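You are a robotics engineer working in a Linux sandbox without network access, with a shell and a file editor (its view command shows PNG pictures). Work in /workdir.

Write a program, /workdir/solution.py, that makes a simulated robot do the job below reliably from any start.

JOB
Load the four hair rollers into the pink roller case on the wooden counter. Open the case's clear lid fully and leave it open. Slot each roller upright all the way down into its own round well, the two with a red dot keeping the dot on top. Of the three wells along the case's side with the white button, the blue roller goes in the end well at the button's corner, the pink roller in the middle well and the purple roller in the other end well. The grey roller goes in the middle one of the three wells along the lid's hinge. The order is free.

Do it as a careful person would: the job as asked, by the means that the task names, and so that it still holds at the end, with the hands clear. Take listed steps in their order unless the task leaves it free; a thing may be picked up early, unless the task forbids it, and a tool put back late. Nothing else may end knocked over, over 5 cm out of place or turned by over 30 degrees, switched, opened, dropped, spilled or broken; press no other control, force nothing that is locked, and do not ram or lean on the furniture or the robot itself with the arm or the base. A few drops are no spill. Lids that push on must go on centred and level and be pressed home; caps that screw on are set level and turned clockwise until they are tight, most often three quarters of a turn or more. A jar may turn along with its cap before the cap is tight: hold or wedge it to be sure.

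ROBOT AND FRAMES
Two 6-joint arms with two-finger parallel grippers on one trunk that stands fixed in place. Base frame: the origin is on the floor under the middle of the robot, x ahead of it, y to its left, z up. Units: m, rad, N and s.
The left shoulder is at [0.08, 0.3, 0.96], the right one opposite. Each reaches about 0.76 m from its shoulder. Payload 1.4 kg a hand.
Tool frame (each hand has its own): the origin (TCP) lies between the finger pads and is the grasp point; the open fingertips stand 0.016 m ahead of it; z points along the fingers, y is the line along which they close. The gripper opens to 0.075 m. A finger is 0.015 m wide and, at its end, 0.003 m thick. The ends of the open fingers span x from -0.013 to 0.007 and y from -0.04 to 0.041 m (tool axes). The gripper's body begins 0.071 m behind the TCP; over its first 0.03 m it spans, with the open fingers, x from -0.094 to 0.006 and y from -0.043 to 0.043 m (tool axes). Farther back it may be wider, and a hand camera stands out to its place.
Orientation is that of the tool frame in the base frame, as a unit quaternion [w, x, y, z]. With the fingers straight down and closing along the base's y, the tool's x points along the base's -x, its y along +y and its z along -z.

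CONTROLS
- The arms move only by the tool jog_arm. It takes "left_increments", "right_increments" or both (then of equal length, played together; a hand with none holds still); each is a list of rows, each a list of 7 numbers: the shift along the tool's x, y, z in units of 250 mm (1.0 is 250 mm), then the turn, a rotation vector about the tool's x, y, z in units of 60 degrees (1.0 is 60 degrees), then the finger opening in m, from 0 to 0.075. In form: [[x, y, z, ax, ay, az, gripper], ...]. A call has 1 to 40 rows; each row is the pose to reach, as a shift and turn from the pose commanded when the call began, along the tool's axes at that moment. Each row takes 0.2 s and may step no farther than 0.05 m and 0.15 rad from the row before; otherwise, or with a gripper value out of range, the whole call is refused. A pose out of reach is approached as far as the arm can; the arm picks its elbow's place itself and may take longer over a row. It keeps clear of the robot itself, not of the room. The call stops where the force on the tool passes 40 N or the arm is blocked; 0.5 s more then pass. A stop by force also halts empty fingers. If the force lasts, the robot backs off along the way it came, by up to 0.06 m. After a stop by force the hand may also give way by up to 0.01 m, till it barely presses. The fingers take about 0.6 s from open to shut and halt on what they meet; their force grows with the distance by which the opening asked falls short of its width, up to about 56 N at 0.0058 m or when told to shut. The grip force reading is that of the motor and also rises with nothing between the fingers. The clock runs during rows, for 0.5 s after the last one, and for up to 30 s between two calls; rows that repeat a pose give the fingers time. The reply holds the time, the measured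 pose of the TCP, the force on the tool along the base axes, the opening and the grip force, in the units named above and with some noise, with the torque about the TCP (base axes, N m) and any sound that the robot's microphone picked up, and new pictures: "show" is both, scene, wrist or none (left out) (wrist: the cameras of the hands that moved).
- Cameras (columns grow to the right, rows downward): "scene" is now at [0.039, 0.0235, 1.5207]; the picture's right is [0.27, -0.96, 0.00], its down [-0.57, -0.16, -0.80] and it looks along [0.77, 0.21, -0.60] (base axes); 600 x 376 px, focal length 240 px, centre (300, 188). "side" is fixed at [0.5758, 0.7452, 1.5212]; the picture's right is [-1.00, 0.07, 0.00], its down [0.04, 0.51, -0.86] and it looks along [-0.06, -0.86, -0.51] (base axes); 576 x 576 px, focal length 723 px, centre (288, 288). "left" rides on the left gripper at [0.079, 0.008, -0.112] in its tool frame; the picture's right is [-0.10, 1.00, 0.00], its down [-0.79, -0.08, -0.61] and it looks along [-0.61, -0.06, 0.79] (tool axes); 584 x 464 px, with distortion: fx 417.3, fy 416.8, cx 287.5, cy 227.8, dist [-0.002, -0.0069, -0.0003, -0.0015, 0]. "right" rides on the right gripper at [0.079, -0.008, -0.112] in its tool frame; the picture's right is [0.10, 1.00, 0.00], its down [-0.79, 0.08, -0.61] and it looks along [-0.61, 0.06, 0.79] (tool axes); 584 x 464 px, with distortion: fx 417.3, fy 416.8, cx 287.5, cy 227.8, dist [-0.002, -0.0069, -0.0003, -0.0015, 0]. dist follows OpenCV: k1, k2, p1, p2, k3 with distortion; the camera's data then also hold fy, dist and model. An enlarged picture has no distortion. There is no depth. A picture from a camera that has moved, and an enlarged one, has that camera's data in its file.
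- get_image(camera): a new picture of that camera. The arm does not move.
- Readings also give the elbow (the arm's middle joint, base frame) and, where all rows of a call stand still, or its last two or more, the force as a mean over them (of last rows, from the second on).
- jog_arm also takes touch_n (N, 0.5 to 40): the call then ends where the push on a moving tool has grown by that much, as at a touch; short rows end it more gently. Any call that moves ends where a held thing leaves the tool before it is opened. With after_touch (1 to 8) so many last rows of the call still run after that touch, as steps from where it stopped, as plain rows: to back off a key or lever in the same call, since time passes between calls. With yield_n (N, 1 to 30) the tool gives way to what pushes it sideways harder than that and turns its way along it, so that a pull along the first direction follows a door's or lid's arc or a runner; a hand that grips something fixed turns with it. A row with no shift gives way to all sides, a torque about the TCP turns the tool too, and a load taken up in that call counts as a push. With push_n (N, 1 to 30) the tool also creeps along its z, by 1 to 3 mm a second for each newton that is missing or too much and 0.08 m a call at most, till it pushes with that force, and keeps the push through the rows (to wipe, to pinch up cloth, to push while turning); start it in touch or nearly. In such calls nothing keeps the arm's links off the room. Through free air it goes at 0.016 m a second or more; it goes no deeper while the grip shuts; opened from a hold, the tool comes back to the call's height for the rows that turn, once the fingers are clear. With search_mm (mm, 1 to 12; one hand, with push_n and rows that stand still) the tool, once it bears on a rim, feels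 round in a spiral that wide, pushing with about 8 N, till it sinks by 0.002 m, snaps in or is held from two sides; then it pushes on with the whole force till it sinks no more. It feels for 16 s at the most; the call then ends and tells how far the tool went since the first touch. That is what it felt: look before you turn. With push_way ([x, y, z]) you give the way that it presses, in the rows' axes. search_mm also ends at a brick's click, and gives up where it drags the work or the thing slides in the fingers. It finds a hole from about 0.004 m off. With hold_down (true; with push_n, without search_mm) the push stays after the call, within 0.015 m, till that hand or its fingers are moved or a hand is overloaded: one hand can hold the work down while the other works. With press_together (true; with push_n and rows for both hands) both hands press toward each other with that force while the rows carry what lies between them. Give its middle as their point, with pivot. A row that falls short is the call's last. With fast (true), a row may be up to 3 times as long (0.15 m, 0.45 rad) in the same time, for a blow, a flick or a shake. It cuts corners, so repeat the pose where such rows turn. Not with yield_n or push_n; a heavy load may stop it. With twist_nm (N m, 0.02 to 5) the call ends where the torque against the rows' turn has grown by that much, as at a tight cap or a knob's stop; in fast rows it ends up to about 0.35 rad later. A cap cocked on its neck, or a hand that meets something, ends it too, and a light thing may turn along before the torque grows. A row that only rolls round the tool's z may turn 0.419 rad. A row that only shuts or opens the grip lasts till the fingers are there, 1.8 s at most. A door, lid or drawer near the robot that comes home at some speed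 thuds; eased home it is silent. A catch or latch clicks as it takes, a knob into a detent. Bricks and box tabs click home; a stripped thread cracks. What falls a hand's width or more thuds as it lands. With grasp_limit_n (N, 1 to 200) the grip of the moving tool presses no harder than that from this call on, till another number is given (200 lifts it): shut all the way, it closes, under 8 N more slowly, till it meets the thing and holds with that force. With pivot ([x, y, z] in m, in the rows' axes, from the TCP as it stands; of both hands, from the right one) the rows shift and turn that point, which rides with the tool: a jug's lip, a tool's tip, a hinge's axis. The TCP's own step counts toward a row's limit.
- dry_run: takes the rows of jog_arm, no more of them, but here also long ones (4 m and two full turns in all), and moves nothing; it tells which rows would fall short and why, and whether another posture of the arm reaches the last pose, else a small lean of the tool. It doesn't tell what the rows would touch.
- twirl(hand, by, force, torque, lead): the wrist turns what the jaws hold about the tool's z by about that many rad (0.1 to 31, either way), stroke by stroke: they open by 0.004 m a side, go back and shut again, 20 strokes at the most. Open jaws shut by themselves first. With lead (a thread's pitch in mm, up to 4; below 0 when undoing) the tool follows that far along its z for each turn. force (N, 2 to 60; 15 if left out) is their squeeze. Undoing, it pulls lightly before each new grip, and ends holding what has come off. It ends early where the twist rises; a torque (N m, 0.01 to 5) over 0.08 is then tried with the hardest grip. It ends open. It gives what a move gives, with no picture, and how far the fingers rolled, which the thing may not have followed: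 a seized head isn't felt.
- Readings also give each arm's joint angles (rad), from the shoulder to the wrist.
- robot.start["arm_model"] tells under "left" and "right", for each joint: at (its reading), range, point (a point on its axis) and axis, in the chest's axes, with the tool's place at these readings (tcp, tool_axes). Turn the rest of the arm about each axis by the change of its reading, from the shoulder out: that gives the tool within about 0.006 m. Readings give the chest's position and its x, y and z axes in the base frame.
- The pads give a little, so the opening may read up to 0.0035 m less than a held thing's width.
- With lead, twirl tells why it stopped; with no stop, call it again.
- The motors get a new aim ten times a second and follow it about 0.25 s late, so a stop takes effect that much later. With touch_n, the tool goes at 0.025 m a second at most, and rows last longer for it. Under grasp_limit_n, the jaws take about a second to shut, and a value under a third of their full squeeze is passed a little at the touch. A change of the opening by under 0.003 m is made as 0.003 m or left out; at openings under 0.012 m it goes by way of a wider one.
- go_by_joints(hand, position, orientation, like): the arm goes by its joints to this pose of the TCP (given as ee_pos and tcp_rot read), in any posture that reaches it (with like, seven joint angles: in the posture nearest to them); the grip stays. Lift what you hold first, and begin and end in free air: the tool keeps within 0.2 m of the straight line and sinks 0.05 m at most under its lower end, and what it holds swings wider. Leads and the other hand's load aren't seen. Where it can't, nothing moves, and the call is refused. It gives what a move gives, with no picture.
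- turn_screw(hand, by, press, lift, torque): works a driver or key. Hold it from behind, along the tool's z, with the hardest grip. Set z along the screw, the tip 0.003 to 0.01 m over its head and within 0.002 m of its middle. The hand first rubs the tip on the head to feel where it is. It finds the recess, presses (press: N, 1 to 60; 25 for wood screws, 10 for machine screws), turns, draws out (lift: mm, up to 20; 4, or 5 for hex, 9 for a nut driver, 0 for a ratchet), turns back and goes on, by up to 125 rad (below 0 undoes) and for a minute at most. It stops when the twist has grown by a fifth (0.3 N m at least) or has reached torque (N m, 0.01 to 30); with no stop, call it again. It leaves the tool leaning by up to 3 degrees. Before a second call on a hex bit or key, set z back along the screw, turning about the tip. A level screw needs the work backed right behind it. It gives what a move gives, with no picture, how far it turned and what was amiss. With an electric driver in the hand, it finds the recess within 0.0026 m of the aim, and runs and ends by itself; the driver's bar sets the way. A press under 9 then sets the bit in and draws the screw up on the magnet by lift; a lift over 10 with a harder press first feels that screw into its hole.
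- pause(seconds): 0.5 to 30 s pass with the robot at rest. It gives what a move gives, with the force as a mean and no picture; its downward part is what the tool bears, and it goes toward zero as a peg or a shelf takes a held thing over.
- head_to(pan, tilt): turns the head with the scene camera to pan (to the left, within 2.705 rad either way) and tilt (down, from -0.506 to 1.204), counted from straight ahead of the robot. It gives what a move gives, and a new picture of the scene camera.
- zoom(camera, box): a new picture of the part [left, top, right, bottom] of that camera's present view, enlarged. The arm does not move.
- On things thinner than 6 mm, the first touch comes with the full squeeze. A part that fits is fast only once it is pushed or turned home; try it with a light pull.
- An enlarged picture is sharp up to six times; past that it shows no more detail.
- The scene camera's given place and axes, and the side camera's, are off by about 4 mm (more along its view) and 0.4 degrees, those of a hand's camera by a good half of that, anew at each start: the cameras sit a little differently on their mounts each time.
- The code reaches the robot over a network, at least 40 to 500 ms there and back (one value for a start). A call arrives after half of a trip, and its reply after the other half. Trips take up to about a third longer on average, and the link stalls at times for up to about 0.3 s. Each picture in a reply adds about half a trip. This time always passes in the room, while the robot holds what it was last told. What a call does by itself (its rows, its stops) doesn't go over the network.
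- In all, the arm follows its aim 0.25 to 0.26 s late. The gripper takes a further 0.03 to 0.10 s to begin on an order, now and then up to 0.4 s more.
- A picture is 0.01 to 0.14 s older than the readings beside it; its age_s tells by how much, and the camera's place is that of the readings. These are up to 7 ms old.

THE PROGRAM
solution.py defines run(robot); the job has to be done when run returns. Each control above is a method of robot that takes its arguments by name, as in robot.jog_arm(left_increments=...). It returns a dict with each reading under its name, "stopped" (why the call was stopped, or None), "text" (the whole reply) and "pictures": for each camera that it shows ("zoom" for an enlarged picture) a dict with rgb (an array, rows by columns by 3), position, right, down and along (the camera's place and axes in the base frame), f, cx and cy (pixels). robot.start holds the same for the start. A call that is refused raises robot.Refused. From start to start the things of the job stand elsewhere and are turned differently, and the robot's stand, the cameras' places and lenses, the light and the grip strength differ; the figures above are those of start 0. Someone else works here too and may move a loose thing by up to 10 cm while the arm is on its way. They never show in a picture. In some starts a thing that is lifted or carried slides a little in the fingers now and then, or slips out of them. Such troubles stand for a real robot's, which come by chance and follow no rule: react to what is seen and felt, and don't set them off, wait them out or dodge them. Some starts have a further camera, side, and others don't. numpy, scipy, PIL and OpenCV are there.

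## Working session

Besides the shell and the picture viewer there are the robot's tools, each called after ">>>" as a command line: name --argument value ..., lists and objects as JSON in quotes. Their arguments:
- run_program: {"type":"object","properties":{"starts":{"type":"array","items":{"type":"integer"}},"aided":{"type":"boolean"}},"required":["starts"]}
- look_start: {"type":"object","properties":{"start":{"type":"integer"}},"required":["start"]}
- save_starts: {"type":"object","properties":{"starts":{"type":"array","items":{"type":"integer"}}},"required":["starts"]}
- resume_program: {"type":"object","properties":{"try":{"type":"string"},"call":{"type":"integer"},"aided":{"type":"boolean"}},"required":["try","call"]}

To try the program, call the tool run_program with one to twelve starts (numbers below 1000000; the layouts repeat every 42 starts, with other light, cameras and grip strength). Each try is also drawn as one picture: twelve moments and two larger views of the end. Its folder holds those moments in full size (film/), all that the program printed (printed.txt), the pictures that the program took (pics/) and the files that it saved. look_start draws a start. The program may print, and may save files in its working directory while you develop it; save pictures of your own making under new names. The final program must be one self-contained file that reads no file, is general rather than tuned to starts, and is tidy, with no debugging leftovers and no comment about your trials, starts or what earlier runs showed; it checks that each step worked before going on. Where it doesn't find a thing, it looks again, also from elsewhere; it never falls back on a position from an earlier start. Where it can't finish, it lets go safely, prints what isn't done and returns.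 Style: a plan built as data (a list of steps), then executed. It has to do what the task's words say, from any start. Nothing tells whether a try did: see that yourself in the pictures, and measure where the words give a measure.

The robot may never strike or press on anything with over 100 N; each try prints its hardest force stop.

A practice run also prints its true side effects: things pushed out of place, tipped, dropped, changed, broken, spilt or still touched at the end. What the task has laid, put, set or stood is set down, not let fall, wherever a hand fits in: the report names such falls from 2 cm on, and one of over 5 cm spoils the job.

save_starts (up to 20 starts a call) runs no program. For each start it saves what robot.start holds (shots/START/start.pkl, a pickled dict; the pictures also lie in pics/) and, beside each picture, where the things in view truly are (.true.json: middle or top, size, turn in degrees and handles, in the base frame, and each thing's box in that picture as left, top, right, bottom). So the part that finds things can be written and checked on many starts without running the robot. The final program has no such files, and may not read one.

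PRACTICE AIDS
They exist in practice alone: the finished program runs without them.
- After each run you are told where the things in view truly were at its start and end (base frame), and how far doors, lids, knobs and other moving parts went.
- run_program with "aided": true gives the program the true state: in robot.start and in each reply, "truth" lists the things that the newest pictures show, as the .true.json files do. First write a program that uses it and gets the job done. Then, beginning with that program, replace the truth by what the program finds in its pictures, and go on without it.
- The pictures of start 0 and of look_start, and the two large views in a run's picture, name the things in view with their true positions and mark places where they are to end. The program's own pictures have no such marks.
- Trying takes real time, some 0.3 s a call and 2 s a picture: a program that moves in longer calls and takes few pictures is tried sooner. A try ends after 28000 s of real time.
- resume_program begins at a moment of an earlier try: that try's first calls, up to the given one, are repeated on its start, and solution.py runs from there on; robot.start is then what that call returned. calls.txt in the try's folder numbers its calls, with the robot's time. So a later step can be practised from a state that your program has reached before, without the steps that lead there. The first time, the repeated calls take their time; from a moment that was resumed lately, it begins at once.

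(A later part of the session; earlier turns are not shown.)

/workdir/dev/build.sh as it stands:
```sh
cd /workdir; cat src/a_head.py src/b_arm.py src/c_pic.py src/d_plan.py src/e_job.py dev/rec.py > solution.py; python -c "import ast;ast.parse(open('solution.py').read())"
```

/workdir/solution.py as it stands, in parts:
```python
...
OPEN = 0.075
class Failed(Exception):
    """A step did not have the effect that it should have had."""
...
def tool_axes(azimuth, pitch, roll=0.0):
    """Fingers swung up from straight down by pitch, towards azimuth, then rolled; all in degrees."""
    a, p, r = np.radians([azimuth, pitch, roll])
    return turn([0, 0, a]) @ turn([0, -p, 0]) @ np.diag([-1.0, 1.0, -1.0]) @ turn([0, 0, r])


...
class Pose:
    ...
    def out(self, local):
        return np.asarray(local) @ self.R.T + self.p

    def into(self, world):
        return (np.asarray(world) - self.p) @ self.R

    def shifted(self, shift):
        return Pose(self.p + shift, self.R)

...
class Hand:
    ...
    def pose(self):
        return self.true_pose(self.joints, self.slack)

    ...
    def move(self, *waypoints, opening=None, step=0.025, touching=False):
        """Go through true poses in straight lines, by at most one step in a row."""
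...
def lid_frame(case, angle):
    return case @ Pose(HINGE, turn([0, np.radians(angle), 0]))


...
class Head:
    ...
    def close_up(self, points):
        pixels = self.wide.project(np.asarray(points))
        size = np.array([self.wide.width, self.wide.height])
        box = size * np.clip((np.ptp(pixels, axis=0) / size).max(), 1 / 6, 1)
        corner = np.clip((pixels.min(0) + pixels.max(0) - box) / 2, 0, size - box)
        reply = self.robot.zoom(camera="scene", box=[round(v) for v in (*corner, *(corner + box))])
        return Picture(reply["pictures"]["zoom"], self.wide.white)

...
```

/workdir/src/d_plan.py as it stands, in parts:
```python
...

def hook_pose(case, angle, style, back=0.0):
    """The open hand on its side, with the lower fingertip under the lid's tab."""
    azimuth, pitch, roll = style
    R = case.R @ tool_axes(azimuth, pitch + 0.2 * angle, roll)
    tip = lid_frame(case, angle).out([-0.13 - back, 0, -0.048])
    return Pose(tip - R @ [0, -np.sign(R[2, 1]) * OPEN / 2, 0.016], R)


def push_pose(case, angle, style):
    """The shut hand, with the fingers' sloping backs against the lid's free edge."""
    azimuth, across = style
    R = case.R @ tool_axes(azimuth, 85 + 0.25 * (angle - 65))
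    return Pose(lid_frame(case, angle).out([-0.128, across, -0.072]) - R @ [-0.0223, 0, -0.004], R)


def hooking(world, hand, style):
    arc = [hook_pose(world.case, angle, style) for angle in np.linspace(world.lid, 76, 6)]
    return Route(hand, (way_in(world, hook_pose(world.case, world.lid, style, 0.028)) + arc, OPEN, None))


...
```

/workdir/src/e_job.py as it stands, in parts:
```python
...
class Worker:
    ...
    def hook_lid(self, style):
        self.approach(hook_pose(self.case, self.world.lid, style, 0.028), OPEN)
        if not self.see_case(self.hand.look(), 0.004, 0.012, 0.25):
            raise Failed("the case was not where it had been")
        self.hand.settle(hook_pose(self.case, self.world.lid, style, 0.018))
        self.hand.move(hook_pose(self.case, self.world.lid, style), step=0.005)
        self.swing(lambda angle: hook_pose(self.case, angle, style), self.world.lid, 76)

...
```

```bash
cd /workdir && awk -F'[][]' '$2>=10 && $2<=126' runs/024_start13/out.txt | grep -E "swing|see_case|errors|fix|PLAN" | cut -c1-150 | head -75; for n in 15 17; do echo; awk -F'[][]' '$2>=34 && $2<=66' runs/024_start$n/out.txt | grep -E "swing|see_case|errors" | cut -c1-150; done
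```

```text
[10] PLAN (calibrate:l calibrate:r) 
[12] fix 0.833 [-2.7 -1.6 -6.7] 
[14] fix 0.823 [0.706 -0.169 0.255] 
[16] fix 0.625 [1.0 2.3 0.6] 
[18] fix 0.802 [2.1 1.8 2.1] 
[18] errors [17.4 -1.3 1.8 10.8 9.5 103.3 3.8 4.7 1.0 6.5 -9.2 -1.3 0.3 -0.5 1.2 -2.4 -0.8] 
[24] fix 0.833 [8.0 12.9 17.1] 
[26] fix 0.830 [-3.4 3.7 -0.6] 
[28] fix 0.632 [3.5 -3.2 0.4] 
[30] fix 0.840 [0.247 -0.139 0.432] 
[30] errors [0.4 -0.3 1.2 72.2 26.5 -4.0 12.0 0.8 -0.2 -2.8 -9.8 -4.3 1.7 0.9 -1.6 -2.2 -0.5] 
[34] PLAN (hook_lid:r push_lid:r seat:r:grey65 seat:r:pink55 seat:r:blue52 seat:l:purple55) 
[38] see_case 0.698 [-1.2 2.9 1.1] [0.239 -0.212 0.045] 
[41] swing 6.5 4.0 [0.8 0.9 4.7 6.7 -9.8 0.9] 
[42] swing 10.0 6.5 [2.1 1.4 11.8 16.4 -25.7 -0.7] 
[43] swing 12.5 10.0 [3.8 2.0 16.4 25.5 -41.8 -3.0] 
[44] swing 16.0 20.0 [1.9 1.3 9.4 15.5 -20.0 -4.1] 
[45] swing 32.0 35.5 [0.3 2.0 4.2 7.9 -7.9 3.2] 
[46] swing 47.5 49.0 [0.4 0.0 1.2 0.1 -2.1 0.8] 
[47] swing 61.0 61.5 [0.5 0.8 0.6 2.8 -2.4 -2.8] 
[48] swing 73.5 73.0 [0.4 -0.6 1.2 2.1 -4.7 -3.4] 
[49] swing 76 76.0 [0.4 -0.2 1.9 2.5 -5.4 -2.2] 
[53] PLAN (hook_lid:r push_lid:r seat:r:grey65 seat:r:pink55 seat:r:blue52 seat:l:purple55) 
[57] see_case 0.691 [-0.9 1.9 1.0] [0.239 -0.242 0.115] 
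[60] swing 9.5 6.5 [0.1 0.6 5.1 9.7 -10.7 2.0] 
[61] swing 12.5 11.0 [2.5 1.8 8.6 18.6 -22.9 3.2] 
[62] swing 17.0 19.0 [2.1 1.0 5.2 12.5 -13.6 -0.1] 
[63] swing 31.0 32.0 [0.2 0.8 4.1 7.8 -8.5 4.1] 
[64] swing 44.0 45.0 [0.2 -0.6 2.7 5.0 -6.4 -2.1] 
[65] swing 57.0 57.0 [0.3 -0.9 2.6 6.2 -8.0 -5.2] 
[66] swing 69.0 69.5 [0.2 -1.3 1.2 4.9 -6.1 -4.2] 
[67] swing 76 76.0 [0.8 -1.1 1.0 5.7 -3.5 -1.4] 
[71] PLAN (hook_lid:r push_lid:r seat:r:grey65 seat:r:pink55 seat:r:blue52 seat:l:purple55) 
[75] see_case 0.688 [-0.927 1.293 1.129] [0.267 -0.163 0.150] 
[78] swing 10.0 7.0 [-0.1 0.8 5.2 4.5 -8.8 -0.5] 
[79] swing 13.0 10.5 [2.4 1.7 10.6 13.5 -25.3 0.1] 
[80] swing 16.5 17.5 [1.2 1.2 8.8 12.3 -19.7 -0.2] 
[81] swing 29.5 32.5 [-0.7 1.8 3.8 8.6 -8.2 1.6] 
[82] swing 44.5 44.5 [0.5 0.2 3.3 3.8 -5.1 -2.3] 
[83] swing 56.5 57.5 [0.3 0.6 1.2 1.9 -2.1 -4.6] 
[84] swing 69.5 70.5 [-0.3 0.1 -0.0 2.3 -3.9 -2.7] 
[85] swing 76 76.0 [-0.5 -0.3 -0.3 -0.1 -2.2 -3.1] 
[89] PLAN (hook_lid:r push_lid:r seat:r:grey65 seat:r:pink55 seat:r:blue52 seat:l:purple55) 
[93] see_case 0.691 [-0.634 1.120 0.836] [0.262 -0.127 0.003] 
[96] swing 10.0 7.5 [0.6 1.5 5.1 5.7 -13.0 2.3] 
[97] swing 13.5 11.0 [3.5 2.6 10.2 13.1 -28.1 4.0] 
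[98] swing 17.0 20.0 [1.9 1.8 4.8 7.1 -13.2 4.3] 
[99] swing 32.0 34.0 [0.6 1.0 1.8 6.0 -4.9 1.8] 
[100] swing 46.0 46.0 [1.4 -0.5 1.5 3.3 -2.6 0.6] 
[101] swing 58.0 58.5 [0.8 0.2 1.0 0.9 -2.9 -1.7] 
[102] swing 70.5 70.0 [1.0 -0.5 1.5 3.2 -5.9 -4.1] 
[103] swing 76 76.5 [1.2 0.1 0.4 2.1 -4.4 -3.0] 
[107] PLAN (hook_lid:r push_lid:r seat:r:grey65 seat:r:pink55 seat:r:blue52 seat:l:purple55) 
[111] see_case 0.705 [-0.907 0.858 0.877] [0.175 -0.064 -0.050] 
[114] swing 10.5 8.0 [0.1 0.5 4.8 5.3 -7.7 0.2] 
[115] swing 14.0 10.5 [1.8 1.5 11.7 13.7 -27.5 -0.2] 
[116] swing 16.5 13.0 [3.7 2.3 18.5 24.2 -48.8 0.0] 
[117] swing 19.0 15.5 [5.3 3.0 24.9 37.8 -69.9 -2.7] 
[118] swing 27.5 25.0 [6.9 3.6 29.4 45.6 -83.1 -4.1] 
[119] swing 37.0 39.0 [6.6 2.4 26.1 44.5 -84.6 -7.8] 
[120] swing 51.0 55.5 [3.7 0.5 19.5 30.5 -57.7 -7.6] 
[121] swing 67.5 70.0 [2.8 -2.0 14.6 20.1 -41.6 -11.0] 
[122] swing 76 77.0 [3.0 -4.4 11.1 9.4 -34.5 -16.4] 

[38] see_case 0.736 [-0.0 -1.8 1.4] [-0.108 0.116 0.226] 
[41] swing 6.5 2.5 [-0.3 -1.2 7.4 -7.4 -12.3 0.7] 
[42] swing 8.5 5.5 [1.5 -2.8 13.5 -17.6 -24.2 1.2] 
[43] swing 11.5 7.5 [2.9 -4.3 20.9 -28.9 -42.4 2.1] 
[44] swing 13.5 9.0 [4.2 -5.8 29.4 -42.4 -64.5 4.1] 
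[45] swing 15.0 13.0 [6.3 -6.4 33.2 -55.5 -80.8 5.4] 
[46] swing 19.0 16.5 [8.0 -7.0 38.2 -68.3 -99.2 4.9] 
[47] swing 28.5 28.0 [9.1 -6.6 39.0 -73.4 -106.9 7.9] 
[48] swing 40.0 47.0 [5.0 -3.5 28.4 -51.7 -75.2 7.7] 
[49] swing 59.0 65.5 [2.6 0.2 15.6 -25.3 -42.7 8.9] 
[50] swing 76 80.5 [0.6 0.5 4.6 -9.9 -15.6 2.8] 
[58] swing 60.5 58.5 [1.1 -0.2 3.7 -8.3 -10.1 3.2] 
[59] swing 70.5 69.0 [1.9 -0.2 6.2 -11.6 -15.1 0.2] 
[60] swing 81.0 81.0 [1.4 0.4 7.4 -12.6 -18.4 2.0] 
[61] swing 93.0 93.0 [1.1 1.1 8.1 -15.0 -22.3 3.8] 
[62] swing 105.0 105.5 [0.5 1.9 8.2 -14.6 -23.2 5.8] 

[38] see_case 0.715 [-0.001 -0.350 -0.132] [0.314 -0.330 -0.020] 
[41] swing 6.0 2.5 [0.4 0.8 6.3 7.1 -8.7 1.6] 
[42] swing 8.5 4.5 [1.3 1.6 14.2 16.7 -26.1 2.3] 
[43] swing 10.5 7.0 [2.7 2.8 21.4 25.6 -41.2 1.4] 
[44] swing 13.0 10.5 [4.8 3.9 26.1 35.2 -57.1 -1.6] 
[45] swing 16.5 12.5 [6.6 4.1 33.3 49.9 -78.9 -1.5] 
[46] swing 18.5 16.5 [8.8 4.3 36.6 61.7 -98.6 -2.2] 
[47] swing 28.5 26.5 [10.3 4.6 39.6 66.4 -112.8 -4.6] 
[48] swing 38.5 47.5 [5.7 3.1 25.7 44.3 -75.8 -5.5] 
[49] swing 59.5 62.0 [4.5 0.9 21.5 29.8 -55.8 -8.8] 
[50] swing 74.0 80.0 [1.8 -0.5 7.7 8.1 -19.1 -6.5] 
[58] swing 67.0 64.5 [1.4 -0.2 4.1 4.9 -13.0 -0.9] 
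[59] swing 76.5 75.0 [2.7 -0.3 7.5 9.3 -22.1 0.6] 
[60] swing 87.0 87.0 [1.8 -0.4 8.9 12.1 -23.8 -4.6] 
[61] swing 99.0 99.0 [1.2 -0.8 10.0 11.7 -29.5 -5.6] 
[62] swing 106.5 106.0 [1.6 -1.2 11.9 14.9 -28.8 -5.2] 
```

```bash
cd /workdir && ls runs/024_start13/pics | grep right.png | head -20; ls runs/024_start13/film; cat dev/mont.py
```

```text
000_right.png
028_right.png
031_right.png
033_right.png
036_right.png
046_right.png
071_right.png
094_right.png
116_right.png
137_right.png
171_right.png
175_right.png
179_right.png
181_right.png
183_right.png
185_right.png
187_right.png
189_right.png
192_right.png
206_right.png
00_0s.png
01_25s.png
02_50s.png
03_76s.png
04_106s.png
05_136s.png
06_180s.png
07_239s.png
08_296s.png
09_352s.png
10_439s.png
11_531s.png
import sys
from PIL import Image, ImageDraw
# mont.py out cols scale files...
out,cols,sc=sys.argv[1],int(sys.argv[2]),float(sys.argv[3]); fs=sys.argv[4:]
ims=[Image.open(f).convert('RGB') for f in fs]
ims=[m.resize((int(m.width*sc),int(m.height*sc)),Image.LANCZOS) for m in ims]
w=max(m.width for m in ims); h=max(m.height for m in ims)
W=Image.new('RGB',(w*cols,h*((len(ims)+cols-1)//cols)))
for i,m in enumerate(ims):
    ImageDraw.Draw(m).text((3,3),fs[i].split('/')[-1],fill=(255,255,0)); W.paste(m,(w*(i%cols),h*(i//cols)))
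W.save(out)
```

```bash
cd /workdir && for r in runs/02[1-4]_start*; do python - $r <<'EOF'
import sys,re
t=open(sys.argv[1]+'/out.txt').read()
m=re.search(r'STEP \(hook_lid:(\w)\)(.*?)survey \[(.*?)\] (\S+) \S+ lid (\S+)',t,re.S)
L=[(float(a),float(b.split()[2])) for a,b in re.findall(r'swing \S+ (\S+) \[(.*?)\]',m[2])]
print(sys.argv[1][5:].ljust(12),m[1],'lid',m[5],' '.join('%.0f:%.0f'%x for x in L))
EOF
done
cat > dev/exp3.py <<'EOF'

_NOTE=NOTE
def NOTE(*a):
    if a[0]=='swing':
        w=sys._getframe(1).f_locals['self']
        w.head.close_up(w.world.case.out([[-0.14, -0.12, 0], [-0.14, 0.12, 0], [0.07, 0, 0.25]]))
        T=REC.last['truth']
        a=a+tuple((r['name'][-8:],np.array(r.get('centre',r.get('top')))*1000,r.get('turned_to',r.get('at'))) for r in T if 'set lid' in r['name'] or 'front middle' in r['name'])+(np.array(w.hand.pose.p)*1000,)
        if not hasattr(NOTE,'once'): NOTE.once=1; _NOTE('keys',str([r for r in T if 'set lid' in r['name']]))
    _NOTE(*a)
    if a[0]=='STEP' and a[1][0].action=='seat': raise Failed('stop')
EOF
sh dev/build.sh; cat dev/exp3.py >> solution.py
```

```text
021_start6   r lid 73.5 3:6 6:13 9:18 13:22 17:26 26:30 40:27 56:21 70:16 78:12
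021_start7   l lid 74.0 3:6 5:14 8:19 12:22 16:27 26:29 38:30 56:22 70:15 78:8
022_start20  l lid 73.5 4:6 6:12 10:17 14:20 18:23 30:23 44:21 58:17 72:12 77:8
022_start6   r lid 73.0 3:6 5:14 8:20 10:26 14:31 18:36 32:31 50:22 65:16 78:11
022_start9   r lid 72.5 3:6 6:13 9:18 12:23 15:30 30:26 42:27 57:20 72:15 77:11
023_start0   l lid 73.0 2:7 5:14 9:18 11:25 15:29 28:28 42:25 57:18 71:14 77:10
023_start1   r lid 73.5 2:7 6:13 8:20 11:26 16:27 30:25 42:25 57:20 71:15 78:11
023_start10  l lid 74.0 2:8 4:15 7:22 10:26 13:32 16:37 32:31 50:22 64:17 78:13
023_start11  l lid 73.0 3:6 6:13 9:18 12:24 16:29 26:32 40:28 58:20 72:15 77:12
023_start2   r lid 73.0 2:6 5:12 8:19 11:24 14:29 18:33 34:28 50:22 64:16 78:11
023_start8   r lid 73.5 2:7 6:13 8:18 12:22 16:28 26:30 38:31 54:22 70:15 77:10
024_start1   r lid 73.5 2:8 6:13 8:20 12:25 16:29 28:29 41:28 57:21 71:16 78:12
024_start12  r lid 73.5 2:7 6:13 9:18 11:26 14:31 18:35 34:28 50:22 64:16 78:12
024_start13  r lid 3.5 4:5 6:12 10:16 20:9 36:4 49:1 62:1 73:1 76:2
024_start14  r lid 73.0 3:6 6:12 10:17 12:23 15:30 27:29 44:22 58:18 72:14 77:10
024_start15  l lid 58.5 2:7 6:14 8:21 9:29 13:33 16:38 28:39 47:28 66:16 80:5
024_start16  r lid 72.0 2:6 5:13 8:19 11:24 14:29 16:36 32:30 48:24 62:19 76:14
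024_start17  r lid 65.0 2:6 4:14 7:21 10:26 12:33 16:37 26:40 48:26 62:22 80:8
024_start18  r lid 74.0 3:7 6:12 10:18 13:23 16:27 26:30 40:28 58:20 73:13 78:8
```

>>> run_program --starts '[15,13]' --aided true

```text
start 15: the program ran to its end; ended at 126 s after 81 calls; force stops 0; side effects: none; picture: runs/025_start15/film.png
truly, at the start (base frame, m): heated roller set lid middle [0.689, -0.01, 0.938], turned to -0.0 degrees (shut 0.0, open 105.0); heated roller middle [0.512, 0.014, 0.88], turned 177.0 degrees; back middle roller well top [0.736, -0.01, 0.885], turned -90.0 degrees; heated roller middle [0.557, 0.121, 0.88], turned -133.0 degrees; front left roller well top [0.684, 0.05, 0.885], turned -90.0 degrees; hair curler middle [0.56, -0.044, 0.88], turned -143.0 degrees; front middle roller well top [0.684, -0.01, 0.885], turned -90.0 degrees; hair curler middle [0.608, -0.205, 0.88], turned 19.0 degrees; front right roller well top [0.684, -0.07, 0.885], turned -90.0 degrees; morning pill organiser Sunday lid middle [0.525, 0.347, 0.872], turned to -0.0 degrees (shut 0.0, open 115.0); morning pill organiser Thursday lid middle [0.522, 0.44, 0.872], turned to -0.0 degrees (shut 0.0, open 115.0); morning pill organiser middle [0.525, 0.44, 0.86], turned -88.0 degrees; morning pill organiser Wednesday lid middle [0.521, 0.471, 0.872], turned to -0.0 degrees (shut 0.0, open 115.0); morning pill organiser Tuesday lid middle [0.52, 0.502, 0.872], turned to -0.0 degrees (shut 0.0, open 115.0); saline bottle middle [0.61, 0.44, 0.909], turned -90.0 degrees; morning pill organiser Monday lid middle [0.519, 0.533, 0.872], turned to -0.0 degrees (shut 0.0, open 115.0)
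truly, at the end (base frame, m): heated roller set lid middle [0.776, -0.011, 1.046], turned to 105.0 degrees (shut 0.0, open 105.0); heated roller middle [0.512, 0.014, 0.88], turned 177.0 degrees; back middle roller well top [0.739, -0.012, 0.885], turned -89.0 degrees; heated roller middle [0.557, 0.121, 0.88], turned -133.0 degrees; front left roller well top [0.686, 0.046, 0.885], turned -89.0 degrees; hair curler middle [0.56, -0.044, 0.88], turned -143.0 degrees; front middle roller well top [0.687, -0.014, 0.885], turned -89.0 degrees; hair curler middle [0.608, -0.205, 0.88], turned 19.0 degrees; front right roller well top [0.689, -0.074, 0.885], turned -89.0 degrees; morning pill organiser Saturday lid middle [0.524, 0.378, 0.872], turned to -0.0 degrees (shut 0.0, open 115.0); morning pill organiser Friday lid middle [0.523, 0.409, 0.872], turned to -0.0 degrees (shut 0.0, open 115.0); morning pill organiser Sunday lid middle [0.525, 0.347, 0.872], turned to -0.0 degrees (shut 0.0, open 115.0); morning pill organiser Thursday lid middle [0.522, 0.44, 0.872], turned to -0.0 degrees (shut 0.0, open 115.0); morning pill organiser middle [0.525, 0.44, 0.86], turned -88.0 degrees; saline cap middle [0.61, 0.44, 0.972], turned -90.0 degrees; saline bottle middle [0.61, 0.44, 0.909], turned -90.0 degrees
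truly, parts that move: heated roller set lid turns from 0 (shut) to 105 (open) degrees: -0 at the start, -0 to 105 on the way, 105 at the end; morning pill organiser Sunday lid turns from 0 (shut) to 115 (open) degrees: -0 at the start, -0 to -0 on the way, -0 at the end; morning pill organiser Thursday lid turns from 0 (shut) to 115 (open) degrees: -0 at the start, -0 to -0 on the way, -0 at the end; morning pill organiser Wednesday lid turns from 0 (shut) to 115 (open) degrees: -0 at the start, -0 to -0 on the way, -0 at the end; morning pill organiser Tuesday lid turns from 0 (shut) to 115 (open) degrees: -0 at the start, -0 to -0 on the way, -0 at the end; morning pill organiser Monday lid turns from 0 (shut) to 115 (open) degrees: -0 at the start, -0 to -0 on the way, -0 at the end; morning pill organiser Saturday lid turns from 0 (shut) to 115 (open) degrees: -0 at the start, -0 to -0 on the way, -0 at the end; morning pill organiser Friday lid turns from 0 (shut) to 115 (open) degrees: -0 at the start, -0 to -0 on the way, -0 at the end
stop
Not done: the grey roller is not in its well; the pink roller is not in its well; the blue roller is not in its well; the purple roller is not in its well

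start 13: the program ran to its end; ended at 400 s after 245 calls; force stops 0; side effects: none; picture: runs/025_start13/film.png
truly, at the start (base frame, m): heated roller set lid middle [0.689, -0.06, 0.938], turned to -0.0 degrees (shut 0.0, open 105.0); heated roller middle [0.5, 0.0, 0.88], turned 96.0 degrees; back middle roller well top [0.736, -0.06, 0.885], turned -90.0 degrees; heated roller middle [0.596, 0.098, 0.88], turned -55.0 degrees; front left roller well top [0.684, 0.0, 0.885], turned -90.0 degrees; hair curler middle [0.506, -0.186, 0.88], turned 50.0 degrees; front middle roller well top [0.684, -0.06, 0.885], turned -90.0 degrees; hair curler middle [0.562, -0.224, 0.88], turned 0.0 degrees; front right roller well top [0.684, -0.12, 0.885], turned -90.0 degrees; morning pill organiser Sunday lid middle [0.525, 0.297, 0.872], turned to -0.0 degrees (shut 0.0, open 115.0); morning pill organiser Saturday lid middle [0.524, 0.328, 0.872], turned to -0.0 degrees (shut 0.0, open 115.0); morning pill organiser Friday lid middle [0.523, 0.359, 0.872], turned to -0.0 degrees (shut 0.0, open 115.0); morning pill organiser middle [0.525, 0.39, 0.86], turned -88.0 degrees; morning pill organiser Wednesday lid middle [0.521, 0.421, 0.872], turned to -0.0 degrees (shut 0.0, open 115.0); morning pill organiser Tuesday lid middle [0.52, 0.452, 0.872], turned to -0.0 degrees (shut 0.0, open 115.0); morning pill organiser Monday lid middle [0.519, 0.483, 0.872], turned to -0.0 degrees (shut 0.0, open 115.0)
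truly, at the end (base frame, m): heated roller set lid middle [0.772, -0.06, 1.046], turned to 104.9 degrees (shut 0.0, open 105.0); heated roller middle [0.5, 0.0, 0.88], turned 96.0 degrees; back middle roller well top [0.736, -0.06, 0.885], turned -90.0 degrees; heated roller middle [0.596, 0.098, 0.88], turned -55.0 degrees; front left roller well top [0.684, 0.0, 0.885], turned -90.0 degrees; hair curler middle [0.506, -0.186, 0.88], turned 50.0 degrees; front middle roller well top [0.684, -0.06, 0.885], turned -90.0 degrees; hair curler middle [0.562, -0.224, 0.88], turned 0.0 degrees; front right roller well top [0.684, -0.12, 0.885], turned -90.0 degrees; morning pill organiser Thursday lid middle [0.522, 0.39, 0.872], turned to -0.0 degrees (shut 0.0, open 115.0); morning pill organiser Friday lid middle [0.523, 0.359, 0.872], turned to -0.0 degrees (shut 0.0, open 115.0); morning pill organiser Wednesday lid middle [0.521, 0.421, 0.872], turned to -0.0 degrees (shut 0.0, open 115.0); morning pill organiser Saturday lid middle [0.524, 0.328, 0.872], turned to -0.0 degrees (shut 0.0, open 115.0); morning pill organiser Tuesday lid middle [0.52, 0.452, 0.872], turned to -0.0 degrees (shut 0.0, open 115.0); morning pill organiser middle [0.525, 0.39, 0.86], turned -88.0 degrees; morning pill organiser Sunday lid middle [0.525, 0.297, 0.872], turned to -0.0 degrees (shut 0.0, open 115.0)
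truly, parts that move: heated roller set lid turns from 0 (shut) to 105 (open) degrees: -0 at the start, -0 to 105 on the way, 104.9 at the end; morning pill organiser Sunday lid turns from 0 (shut) to 115 (open) degrees: -0 at the start, -0 to -0 on the way, -0 at the end; morning pill organiser Saturday lid turns from 0 (shut) to 115 (open) degrees: -0 at the start, -0 to -0 on the way, -0 at the end; morning pill organiser Friday lid turns from 0 (shut) to 115 (open) degrees: -0 at the start, -0 to -0 on the way, -0 at the end; morning pill organiser Wednesday lid turns from 0 (shut) to 115 (open) degrees: -0 at the start, -0 to -0 on the way, -0 at the end; morning pill organiser Tuesday lid turns from 0 (shut) to 115 (open) degrees: -0 at the start, -0 to -0 on the way, -0 at the end; morning pill organiser Monday lid turns from 0 (shut) to 115 (open) degrees: -0 at the start, -0 to -0 on the way, -0 at the end; morning pill organiser Thursday lid turns from 0 (shut) to 115 (open) degrees: -0 at the start, -0 to -0 on the way, -0 at the end
stop
Not done: the grey roller is not in its well; the pink roller is not in its well; the blue roller is not in its well; the purple roller is not in its well
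```

```bash
cd /workdir && grep -E "swing|keys|survey|STEP" runs/025_start15/out.txt | cut -c1-420; grep -E "swing|survey|STEP" runs/025_start13/out.txt | cut -c1-200 | head -30;  grep -E "survey" runs/025_start13/out.txt; ls runs/025_start15/pics | tail -32 | grep png | tr '\n' ' '
```

```text
[6] survey [0.711 -0.011 0.853] 0.006 0.986 lid 0.000 edge 0.481 
[10] STEP (calibrate:l) 
[22] survey [0.711 -0.011 0.853] 0.006 0.972 lid 0.000 edge 0.481 
[22] STEP (calibrate:r) 
[34] survey [0.711 -0.011 0.853] 0.006 0.979 lid 0.000 edge 0.481 
[34] STEP (hook_lid:l) 
[42] keys [{'name': 'heated roller set lid', 'centre': [0.689, -0.01, 0.938], 'handles': [[0.633, -0.01, 0.923]], 'moves': 'turns', 'axis': [0.0, 1.0, 0.0], 'pivot': [0.772, -0.01, 0.96], 'now': 0.2, 'shut_open': [0.0, 105.0]}] 
[42] swing 6.0 2.5 [-0.9 -1.4 6.6 -8.6 -10.1 1.1] ( set lid [689.0 -10.0 938.0] None) (ler well [684.0 -10.0 885.0] None) [645.0 -13.0 960.1] 
[44] swing 8.5 5.5 [1.1 -2.7 12.5 -19.9 -24.4 0.4] ( set lid [688.0 -10.0 940.0] None) (ler well [684.0 -10.0 885.0] None) [639.2 -12.9 967.0] 
[46] swing 11.5 7.5 [2.6 -3.7 20.4 -35.8 -43.1 0.0] ( set lid [688.0 -10.0 942.0] None) (ler well [684.0 -10.0 885.0] None) [638.1 -13.3 971.3] 
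[48] swing 13.5 9.5 [4.5 -4.5 27.8 -47.6 -61.9 2.6] ( set lid [687.0 -10.0 945.0] None) (ler well [684.0 -10.0 885.0] None) [636.7 -13.6 976.8] 
[50] swing 15.5 12.5 [6.6 -5.3 33.6 -59.7 -78.6 2.5] ( set lid [687.0 -10.0 950.0] None) (ler well [684.0 -10.0 885.0] None) [635.5 -13.5 984.0] 
[52] swing 18.5 16.5 [8.2 -5.4 37.0 -66.3 -92.7 4.9] ( set lid [687.0 -11.0 956.0] None) (ler well [685.0 -11.0 885.0] None) [635.4 -14.3 994.8] 
[54] swing 28.5 27.5 [9.4 -5.0 38.8 -74.0 -107.7 9.9] ( set lid [688.0 -12.0 971.0] None) (ler well [686.0 -12.0 885.0] None) [636.1 -14.8 1021.2] 
[56] swing 39.5 47.0 [5.1 -1.9 27.0 -50.8 -71.3 9.4] ( set lid [699.0 -13.0 1000.0] None) (ler well [687.0 -14.0 885.0] None) [648.5 -18.0 1066.6] 
[58] swing 59.0 63.5 [3.1 0.8 19.4 -33.3 -51.0 12.6] ( set lid [712.0 -13.0 1019.0] None) (ler well [687.0 -14.0 885.0] None) [665.1 -16.7 1101.5] 
[60] swing 75.5 81.5 [0.6 0.8 5.3 -12.0 -18.4 6.9] ( set lid [715.0 -13.0 1021.0] None) (ler well [687.0 -14.0 885.0] None) [692.7 -11.9 1137.8] 
[64] survey [0.714 -0.014 0.853] 0.031 0.955 lid 60.5 edge 0.481 
[64] STEP (push_lid:l) 
[69] swing 62.5 60.0 [1.6 0.1 4.4 -6.4 -13.9 2.8] ( set lid [715.0 -13.0 1022.0] None) (ler well [687.0 -14.0 885.0] None) [651.0 33.6 1014.0] 
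[71] swing 72.0 71.5 [1.5 0.4 6.2 -10.2 -18.9 2.3] ( set lid [728.0 -13.0 1032.0] None) (ler well [687.0 -14.0 885.0] None) [669.3 33.6 1037.0] 
[73] swing 83.5 83.0 [1.5 1.1 7.5 -13.3 -24.2 3.6] ( set lid [744.0 -12.0 1040.0] None) (ler well [687.0 -14.0 885.0] None) [692.2 33.7 1057.4] 
[75] swing 95.0 95.0 [1.4 2.2 8.5 -11.4 -25.1 6.9] ( set lid [761.0 -12.0 1045.0] None) (ler well [687.0 -14.0 885.0] None) [718.8 33.6 1072.8] 
[77] swing 106.5 106.5 [1.1 3.1 9.1 -14.6 -23.7 8.1] ( set lid [779.0 -11.0 1046.0] None) (ler well [688.0 -14.0 886.0] None) [748.2 34.5 1083.1] 
[81] survey [0.714 -0.014 0.853] 0.031 0.972 lid 105.0 edge 0.481 
[81] STEP (seat:l:grey67) 
[6] survey [0.707 -0.068 0.857] -0.012 0.969 lid 0.500 edge 0.477 
[10] STEP (calibrate:l) 
[22] survey [0.707 -0.068 0.857] -0.013 0.986 lid 0.000 edge 0.477 
[23] STEP (calibrate:r) 
[35] survey [0.707 -0.068 0.857] -0.012 0.990 lid 0.000 edge 0.477 
[36] STEP (hook_lid:r) 
[44] swing 6.0 4.0 [0.8 1.0 3.6 6.4 -7.7 3.2] ( set lid [689.0 -60.0 938.0] None) (ler well [684.0 -60.0 885.0] None) [636.6 -63.5 968.6] 
[46] swing 10.0 6.5 [1.8 1.8 10.7 16.7 -23.6 1.9] ( set lid [688.0 -60.0 940.0] None) (ler well [684.0 -60.0 885.0] None) [633.7 -63.4 973.1] 
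[48] swing 12.5 14.5 [1.8 1.7 6.8 17.7 -17.6 -0.7] ( set lid [688.0 -60.0 941.0] None) (ler well [684.0 -60.0 885.0] None) [633.9 -62.1 994.8] 
[50] swing 20.5 21.5 [0.5 0.7 5.1 14.6 -9.6 0.5] ( set lid [688.0 -60.0 941.0] None) (ler well [684.0 -60.0 885.0] None) [633.2 -61.1 1011.1] 
[52] swing 33.5 35.5 [-0.2 1.2 2.1 8.7 -4.1 3.8] ( set lid [688.0 -60.0 941.0] None) (ler well [684.0 -60.0 885.0] None) [634.2 -63.7 1044.1] 
[54] swing 47.5 47.5 [0.4 0.2 1.6 3.4 -1.4 1.8] ( set lid [688.0 -60.0 941.0] None) (ler well [684.0 -60.0 885.0] None) [641.9 -62.2 1072.4] 
[56] swing 59.5 59.0 [1.0 0.7 2.2 6.3 -3.7 -0.4] ( set lid [688.0 -60.0 941.0] None) (ler well [684.0 -60.0 885.0] None) [656.0 -64.9 1095.0] 
[58] swing 71.0 71.0 [0.9 -0.6 2.1 5.4 -1.8 -0.2] ( set lid [688.0 -60.0 941.0] None) (ler well [684.0 -60.0 885.0] None) [675.0 -63.0 1115.5] 
[60] swing 76 76.0 [0.3 -0.2 2.3 4.1 -2.0 -2.1] ( set lid [688.0 -60.0 941.0] None) (ler well [684.0 -60.0 885.0] None) [684.7 -65.7 1122.5] 
[64] survey [0.707 -0.068 0.857] -0.012 0.979 lid 2.0 edge 0.477 
[65] STEP (hook_lid:r) 
[73] swing 8.0 5.5 [0.1 0.9 4.5 2.7 -9.7 2.6] ( set lid [688.0 -60.0 941.0] None) (ler well [684.0 -60.0 885.0] None) [636.4 -64.3 972.3] 
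[75] swing 11.5 8.5 [2.1 1.5 10.7 13.1 -26.6 2.6] ( set lid [688.0 -60.0 943.0] None) (ler well [684.0 -60.0 885.0] None) [631.7 -63.9 978.2] 
[77] swing 14.5 17.5 [2.5 1.2 5.6 11.9 -18.6 1.0] ( set lid [688.0 -60.0 942.0] None) (ler well [684.0 -60.0 885.0] None) [632.5 -62.7 1001.7] 
[79] swing 29.5 30.5 [0.9 0.9 4.3 9.7 -10.4 3.1] ( set lid [688.0 -60.0 942.0] None) (ler well [684.0 -60.0 885.0] None) [634.5 -63.3 1032.5] 
[81] swing 42.5 43.0 [0.5 0.0 3.5 0.9 -7.6 -0.8] ( set lid [688.0 -60.0 942.0] None) (ler well [684.0 -60.0 885.0] None) [639.4 -62.7 1062.1] 
[83] swing 55.0 55.5 [0.6 -1.0 2.5 1.9 -7.9 -4.3] ( set lid [688.0 -60.0 942.0] None) (ler well [684.0 -60.0 885.0] None) [651.2 -63.0 1088.9] 
[85] swing 67.5 68.5 [-0.1 -1.1 0.4 2.8 -6.1 -4.1] ( set lid [688.0 -60.0 942.0] None) (ler well [684.0 -60.0 885.0] None) [670.3 -65.0 1113.1] 
[87] swing 76 75.0 [0.7 -0.8 1.8 5.5 -6.7 -2.5] ( set lid [688.0 -60.0 942.0] None) (ler well [684.0 -60.0 885.0] None) [683.2 -65.9 1121.0] 
[91] survey [0.707 -0.068 0.857] -0.012 0.972 lid 2.5 edge 0.477 
[92] STEP (hook_lid:r) 
[100] swing 8.5 5.5 [-0.2 1.0 5.0 4.3 -8.1 2.0] ( set lid [688.0 -60.0 942.0] None) (ler well [684.0 -60.0 885.0] None) [636.9 -64.8 972.7] 
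[102] swing 11.5 8.5 [1.9 1.9 10.7 11.9 -22.3 2.9] ( set lid [688.0 -60.0 943.0] None) (ler well [684.0 -60.0 885.0] None) [631.7 -64.9 978.7] 
[104] swing 14.5 14.0 [2.6 1.7 11.6 14.3 -24.1 3.1] ( set lid [688.0 -60.0 942.0] None) (ler well [684.0 -60.0 885.0] None) [632.4 -63.2 993.0] 
[6] survey [0.707 -0.068 0.857] -0.012 0.969 lid 0.500 edge 0.477 
[22] survey [0.707 -0.068 0.857] -0.013 0.986 lid 0.000 edge 0.477 
[35] survey [0.707 -0.068 0.857] -0.012 0.990 lid 0.000 edge 0.477 
[64] survey [0.707 -0.068 0.857] -0.012 0.979 lid 2.0 edge 0.477 
[91] survey [0.707 -0.068 0.857] -0.012 0.972 lid 2.5 edge 0.477 
[120] survey [0.707 -0.068 0.857] -0.012 0.983 lid 2.5 edge 0.477 
[147] survey [0.707 -0.068 0.857] -0.013 0.983 lid 2.5 edge 0.477 
[174] survey [0.707 -0.068 0.857] -0.012 0.944 lid 5.5 edge 0.477 
[201] survey [0.707 -0.068 0.857] -0.013 0.951 lid 6.0 edge 0.477 
[228] survey [0.707 -0.068 0.857] -0.013 0.979 lid 72.0 edge 0.477 
[244] survey [0.707 -0.068 0.857] -0.013 0.983 lid 104.5 edge 0.477 
059_zoom.png 061_zoom.png 064_zoom.png 066_zoom.png 069_zoom.png 071_zoom.png 076_zoom.png 077_zoom.png 080_zoom.png 084_zoom.png 086_zoom.png 088_zoom.png 091_zoom.png 093_zoom.png 097_zoom.png 098_zoom.png 
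```

```bash
cd /workdir && python - <<'EOF'
p='src/d_plan.py'; s=open(p).read()
old=s[s.index("def hook_pose("):s.index("def push_pose(")]
new='''def hook_pose(case, angle, style, back=0.0):
    """The open hand on its side, its lower fingertip in the corner under the lid's tab, or back from it and lower."""
    azimuth, pitch, roll = style
    R = case.R @ tool_axes(azimuth, pitch + 0.2 * angle, roll)
    tip = lid_frame(case, angle).out([-0.129 + 0.00004 * angle - back, 0, -0.049 if back else -0.043])
    return Pose(tip - R @ [0, -np.sign(R[2, 1]) * OPEN / 2, 0.016], R)


'''
s=s.replace(old,new)
s=s.replace("hook_pose(world.case, world.lid, style, 0.028)","hook_pose(world.case, world.lid, style, 0.029)")
open(p,'w').write(s)
p='src/e_job.py'; s=open(p).read()
s=s.replace("style, 0.028), OPEN)","style, 0.029), OPEN)").replace("style, 0.018))","style, 0.019))")
s=s.replace("self.hand.move(hook_pose(self.case, self.world.lid, style), step=0.005)","self.hand.move(hook_pose(self.case, self.world.lid, style, 0.0005), step=0.005, touching=True)")
open(p,'w').write(s)
p='dev/exp3.py'; s=open(p).read()
old=s[s.index("        a=a+tuple"):s.index("    _NOTE(*a)")]
new='''        L=[r for r in T if 'set lid' in r['name']]
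        if L:
            L=L[0]; piv=np.array(L['pivot']); 
            if not hasattr(w,'p0'): w.p0=piv
            h=w.hand.pose; tip=h.out([0,-np.sign(h.R[2,1])*OPEN/2,0.016])
            loc=lid_frame(w.case.shifted(piv-w.p0),L['now']).into(tip)
            a=a+('lid',L['now'],'case',(piv-w.p0)*1000,'tip',loc*1000)
'''
s=s.replace(old,new).replace("a[1][0].action=='seat'","a[1][0].action in('seat','push_lid')")
open(p,'w').write(s)
EOF
sh dev/build.sh; cat dev/exp3.py >> solution.py
```

```text
(no output)
```

>>> run_program --starts '[13,15,17]' --aided true

```text
start 13: the program ran to its end; ended at 104 s after 68 calls; force stops 0; side effects: none; picture: runs/026_start13/film.png
truly, at the start (base frame, m): heated roller set lid middle [0.689, -0.06, 0.938], turned to -0.0 degrees (shut 0.0, open 105.0); heated roller middle [0.5, 0.0, 0.88], turned 96.0 degrees; back middle roller well top [0.736, -0.06, 0.885], turned -90.0 degrees; heated roller middle [0.596, 0.098, 0.88], turned -55.0 degrees; front left roller well top [0.684, 0.0, 0.885], turned -90.0 degrees; hair curler middle [0.506, -0.186, 0.88], turned 50.0 degrees; front middle roller well top [0.684, -0.06, 0.885], turned -90.0 degrees; hair curler middle [0.562, -0.224, 0.88], turned 0.0 degrees; front right roller well top [0.684, -0.12, 0.885], turned -90.0 degrees; morning pill organiser Sunday lid middle [0.525, 0.297, 0.872], turned to -0.0 degrees (shut 0.0, open 115.0); morning pill organiser Saturday lid middle [0.524, 0.328, 0.872], turned to -0.0 degrees (shut 0.0, open 115.0); morning pill organiser Friday lid middle [0.523, 0.359, 0.872], turned to -0.0 degrees (shut 0.0, open 115.0); morning pill organiser middle [0.525, 0.39, 0.86], turned -88.0 degrees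; morning pill organiser Wednesday lid middle [0.521, 0.421, 0.872], turned to -0.0 degrees (shut 0.0, open 115.0); morning pill organiser Tuesday lid middle [0.52, 0.452, 0.872], turned to -0.0 degrees (shut 0.0, open 115.0); morning pill organiser Monday lid middle [0.519, 0.483, 0.872], turned to -0.0 degrees (shut 0.0, open 115.0)
truly, at the end (base frame, m): heated roller set lid middle [0.729, -0.058, 1.033], turned to 72.3 degrees (shut 0.0, open 105.0); heated roller middle [0.5, 0.0, 0.88], turned 96.0 degrees; back middle roller well top [0.739, -0.058, 0.885], turned -91.0 degrees; heated roller middle [0.596, 0.098, 0.88], turned -55.0 degrees; front left roller well top [0.689, 0.003, 0.885], turned -91.0 degrees; hair curler middle [0.506, -0.186, 0.88], turned 50.0 degrees; front middle roller well top [0.687, -0.057, 0.885], turned -91.0 degrees; hair curler middle [0.562, -0.224, 0.88], turned 0.0 degrees; front right roller well top [0.686, -0.117, 0.885], turned -91.0 degrees; morning pill organiser Thursday lid middle [0.522, 0.39, 0.872], turned to -0.0 degrees (shut 0.0, open 115.0); morning pill organiser Friday lid middle [0.523, 0.359, 0.872], turned to -0.0 degrees (shut 0.0, open 115.0); morning pill organiser Wednesday lid middle [0.521, 0.421, 0.872], turned to -0.0 degrees (shut 0.0, open 115.0); morning pill organiser Saturday lid middle [0.524, 0.328, 0.872], turned to -0.0 degrees (shut 0.0, open 115.0); morning pill organiser Tuesday lid middle [0.52, 0.452, 0.872], turned to -0.0 degrees (shut 0.0, open 115.0); morning pill organiser middle [0.525, 0.39, 0.86], turned -88.0 degrees; morning pill organiser Sunday lid middle [0.525, 0.297, 0.872], turned to -0.0 degrees (shut 0.0, open 115.0)
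truly, parts that move: heated roller set lid turns from 0 (shut) to 105 (open) degrees: -0 at the start, -0 to 72.5 on the way, 72.3 at the end; morning pill organiser Sunday lid turns from 0 (shut) to 115 (open) degrees: -0 at the start, -0 to -0 on the way, -0 at the end; morning pill organiser Saturday lid turns from 0 (shut) to 115 (open) degrees: -0 at the start, -0 to -0 on the way, -0 at the end; morning pill organiser Friday lid turns from 0 (shut) to 115 (open) degrees: -0 at the start, -0 to -0 on the way, -0 at the end; morning pill organiser Wednesday lid turns from 0 (shut) to 115 (open) degrees: -0 at the start, -0 to -0 on the way, -0 at the end; morning pill organiser Tuesday lid turns from 0 (shut) to 115 (open) degrees: -0 at the start, -0 to -0 on the way, -0 at the end; morning pill organiser Monday lid turns from 0 (shut) to 115 (open) degrees: -0 at the start, -0 to -0 on the way, -0 at the end; morning pill organiser Thursday lid turns from 0 (shut) to 115 (open) degrees: -0 at the start, -0 to -0 on the way, -0 at the end
stop
Not done: the grey roller is not in its well; the pink roller is not in its well; the blue roller is not in its well; the purple roller is not in its well; the lid is not fully open

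start 15: the program ran to its end; ended at 103 s after 66 calls; force stops 0; side effects: none; picture: runs/026_start15/film.png
truly, at the start (base frame, m): heated roller set lid middle [0.689, -0.01, 0.938], turned to -0.0 degrees (shut 0.0, open 105.0); heated roller middle [0.512, 0.014, 0.88], turned 177.0 degrees; back middle roller well top [0.736, -0.01, 0.885], turned -90.0 degrees; heated roller middle [0.557, 0.121, 0.88], turned -133.0 degrees; front left roller well top [0.684, 0.05, 0.885], turned -90.0 degrees; hair curler middle [0.56, -0.044, 0.88], turned -143.0 degrees; front middle roller well top [0.684, -0.01, 0.885], turned -90.0 degrees; hair curler middle [0.608, -0.205, 0.88], turned 19.0 degrees; front right roller well top [0.684, -0.07, 0.885], turned -90.0 degrees; morning pill organiser Sunday lid middle [0.525, 0.347, 0.872], turned to -0.0 degrees (shut 0.0, open 115.0); morning pill organiser Thursday lid middle [0.522, 0.44, 0.872], turned to -0.0 degrees (shut 0.0, open 115.0); morning pill organiser middle [0.525, 0.44, 0.86], turned -88.0 degrees; morning pill organiser Wednesday lid middle [0.521, 0.471, 0.872], turned to -0.0 degrees (shut 0.0, open 115.0); morning pill organiser Tuesday lid middle [0.52, 0.502, 0.872], turned to -0.0 degrees (shut 0.0, open 115.0); saline bottle middle [0.61, 0.44, 0.909], turned -90.0 degrees; morning pill organiser Monday lid middle [0.519, 0.533, 0.872], turned to -0.0 degrees (shut 0.0, open 115.0)
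truly, at the end (base frame, m): heated roller set lid middle [0.73, -0.01, 1.035], turned to 75.4 degrees (shut 0.0, open 105.0); heated roller middle [0.512, 0.014, 0.88], turned 177.0 degrees; back middle roller well top [0.736, -0.01, 0.885], turned -90.0 degrees; heated roller middle [0.557, 0.121, 0.88], turned -133.0 degrees; front left roller well top [0.684, 0.05, 0.885], turned -90.0 degrees; hair curler middle [0.56, -0.044, 0.88], turned -143.0 degrees; front middle roller well top [0.684, -0.01, 0.885], turned -90.0 degrees; hair curler middle [0.608, -0.205, 0.88], turned 19.0 degrees; front right roller well top [0.684, -0.07, 0.885], turned -90.0 degrees; morning pill organiser Saturday lid middle [0.524, 0.378, 0.872], turned to -0.0 degrees (shut 0.0, open 115.0); morning pill organiser Friday lid middle [0.523, 0.409, 0.872], turned to -0.0 degrees (shut 0.0, open 115.0); morning pill organiser Sunday lid middle [0.525, 0.347, 0.872], turned to -0.0 degrees (shut 0.0, open 115.0); morning pill organiser Thursday lid middle [0.522, 0.44, 0.872], turned to -0.0 degrees (shut 0.0, open 115.0); morning pill organiser middle [0.525, 0.44, 0.86], turned -88.0 degrees; saline cap middle [0.61, 0.44, 0.972], turned -90.0 degrees; saline bottle middle [0.61, 0.44, 0.909], turned -90.0 degrees
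truly, parts that move: heated roller set lid turns from 0 (shut) to 105 (open) degrees: -0 at the start, -0 to 75.4 on the way, 75.4 at the end; morning pill organiser Sunday lid turns from 0 (shut) to 115 (open) degrees: -0 at the start, -0 to -0 on the way, -0 at the end; morning pill organiser Thursday lid turns from 0 (shut) to 115 (open) degrees: -0 at the start, -0 to -0 on the way, -0 at the end; morning pill organiser Wednesday lid turns from 0 (shut) to 115 (open) degrees: -0 at the start, -0 to -0 on the way, -0 at the end; morning pill organiser Tuesday lid turns from 0 (shut) to 115 (open) degrees: -0 at the start, -0 to -0 on the way, -0 at the end; morning pill organiser Monday lid turns from 0 (shut) to 115 (open) degrees: -0 at the start, -0 to -0 on the way, -0 at the end; morning pill organiser Saturday lid turns from 0 (shut) to 115 (open) degrees: -0 at the start, -0 to -0 on the way, -0 at the end; morning pill organiser Friday lid turns from 0 (shut) to 115 (open) degrees: -0 at the start, -0 to -0 on the way, -0 at the end
stop
Not done: the grey roller is not in its well; the pink roller is not in its well; the blue roller is not in its well; the purple roller is not in its well; the lid is not fully open

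start 17: the program ran to its end; ended at 125 s after 64 calls; force stops 0; side effects: none; picture: runs/026_start17/film.png
truly, at the start (base frame, m): heated roller set lid middle [0.689, -0.01, 0.938], turned to -0.0 degrees (shut 0.0, open 105.0); heated roller middle [0.498, 0.055, 0.88], turned 8.0 degrees; back middle roller well top [0.736, -0.01, 0.885], turned -90.0 degrees; heated roller middle [0.547, 0.133, 0.88], turned 96.0 degrees; hair curler middle [0.595, -0.106, 0.88], turned -49.0 degrees; front middle roller well top [0.684, -0.01, 0.885], turned -90.0 degrees; hair curler middle [0.533, -0.223, 0.88], turned -109.0 degrees; front right roller well top [0.684, -0.07, 0.885], turned -90.0 degrees; morning pill organiser Sunday lid middle [0.525, 0.347, 0.872], turned to -0.0 degrees (shut 0.0, open 115.0); morning pill organiser Thursday lid middle [0.522, 0.44, 0.872], turned to -0.0 degrees (shut 0.0, open 115.0); morning pill organiser middle [0.525, 0.44, 0.86], turned -88.0 degrees; morning pill organiser Wednesday lid middle [0.521, 0.471, 0.872], turned to -0.0 degrees (shut 0.0, open 115.0); morning pill organiser Tuesday lid middle [0.52, 0.502, 0.872], turned to -0.0 degrees (shut 0.0, open 115.0); saline bottle middle [0.61, 0.44, 0.909], turned -90.0 degrees; morning pill organiser Monday lid middle [0.519, 0.533, 0.872], turned to -0.0 degrees (shut 0.0, open 115.0); face cloth middle [0.595, -0.48, 0.855], its own corners [[0.474, -0.424, 0.853], [0.474, -0.427, 0.859], [0.713, -0.429, 0.859], [0.714, -0.426, 0.853]], 59% lying open
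truly, at the end (base frame, m): heated roller set lid middle [0.731, -0.009, 1.035], turned to 75.1 degrees (shut 0.0, open 105.0); heated roller middle [0.498, 0.055, 0.88], turned 8.0 degrees; back middle roller well top [0.738, -0.009, 0.885], turned -91.0 degrees; heated roller middle [0.547, 0.133, 0.88], turned 96.0 degrees; front left roller well top [0.687, 0.052, 0.885], turned -91.0 degrees; hair curler middle [0.595, -0.106, 0.88], turned -49.0 degrees; front middle roller well top [0.686, -0.008, 0.885], turned -91.0 degrees; hair curler middle [0.533, -0.223, 0.88], turned -109.0 degrees; front right roller well top [0.685, -0.068, 0.885], turned -91.0 degrees; morning pill organiser Saturday lid middle [0.524, 0.378, 0.872], turned to -0.0 degrees (shut 0.0, open 115.0); morning pill organiser Friday lid middle [0.523, 0.409, 0.872], turned to -0.0 degrees (shut 0.0, open 115.0); morning pill organiser Sunday lid middle [0.525, 0.347, 0.872], turned to -0.0 degrees (shut 0.0, open 115.0); morning pill organiser Thursday lid middle [0.522, 0.44, 0.872], turned to -0.0 degrees (shut 0.0, open 115.0); morning pill organiser middle [0.525, 0.44, 0.86], turned -88.0 degrees; saline cap middle [0.61, 0.44, 0.972], turned -90.0 degrees; saline bottle middle [0.61, 0.44, 0.909], turned -90.0 degrees
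truly, parts that move: heated roller set lid turns from 0 (shut) to 105 (open) degrees: -0 at the start, -0 to 75.3 on the way, 75.1 at the end; morning pill organiser Sunday lid turns from 0 (shut) to 115 (open) degrees: -0 at the start, -0 to -0 on the way, -0 at the end; morning pill organiser Thursday lid turns from 0 (shut) to 115 (open) degrees: -0 at the start, -0 to -0 on the way, -0 at the end; morning pill organiser Wednesday lid turns from 0 (shut) to 115 (open) degrees: -0 at the start, -0 to -0 on the way, -0 at the end; morning pill organiser Tuesday lid turns from 0 (shut) to 115 (open) degrees: -0 at the start, -0 to -0 on the way, -0 at the end; morning pill organiser Monday lid turns from 0 (shut) to 115 (open) degrees: -0 at the start, -0 to -0 on the way, -0 at the end; morning pill organiser Saturday lid turns from 0 (shut) to 115 (open) degrees: -0 at the start, -0 to -0 on the way, -0 at the end; morning pill organiser Friday lid turns from 0 (shut) to 115 (open) degrees: -0 at the start, -0 to -0 on the way, -0 at the end
stop
Not done: the grey roller is not in its well; the pink roller is not in its well; the blue roller is not in its well; the purple roller is not in its well; the lid is not fully open
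```

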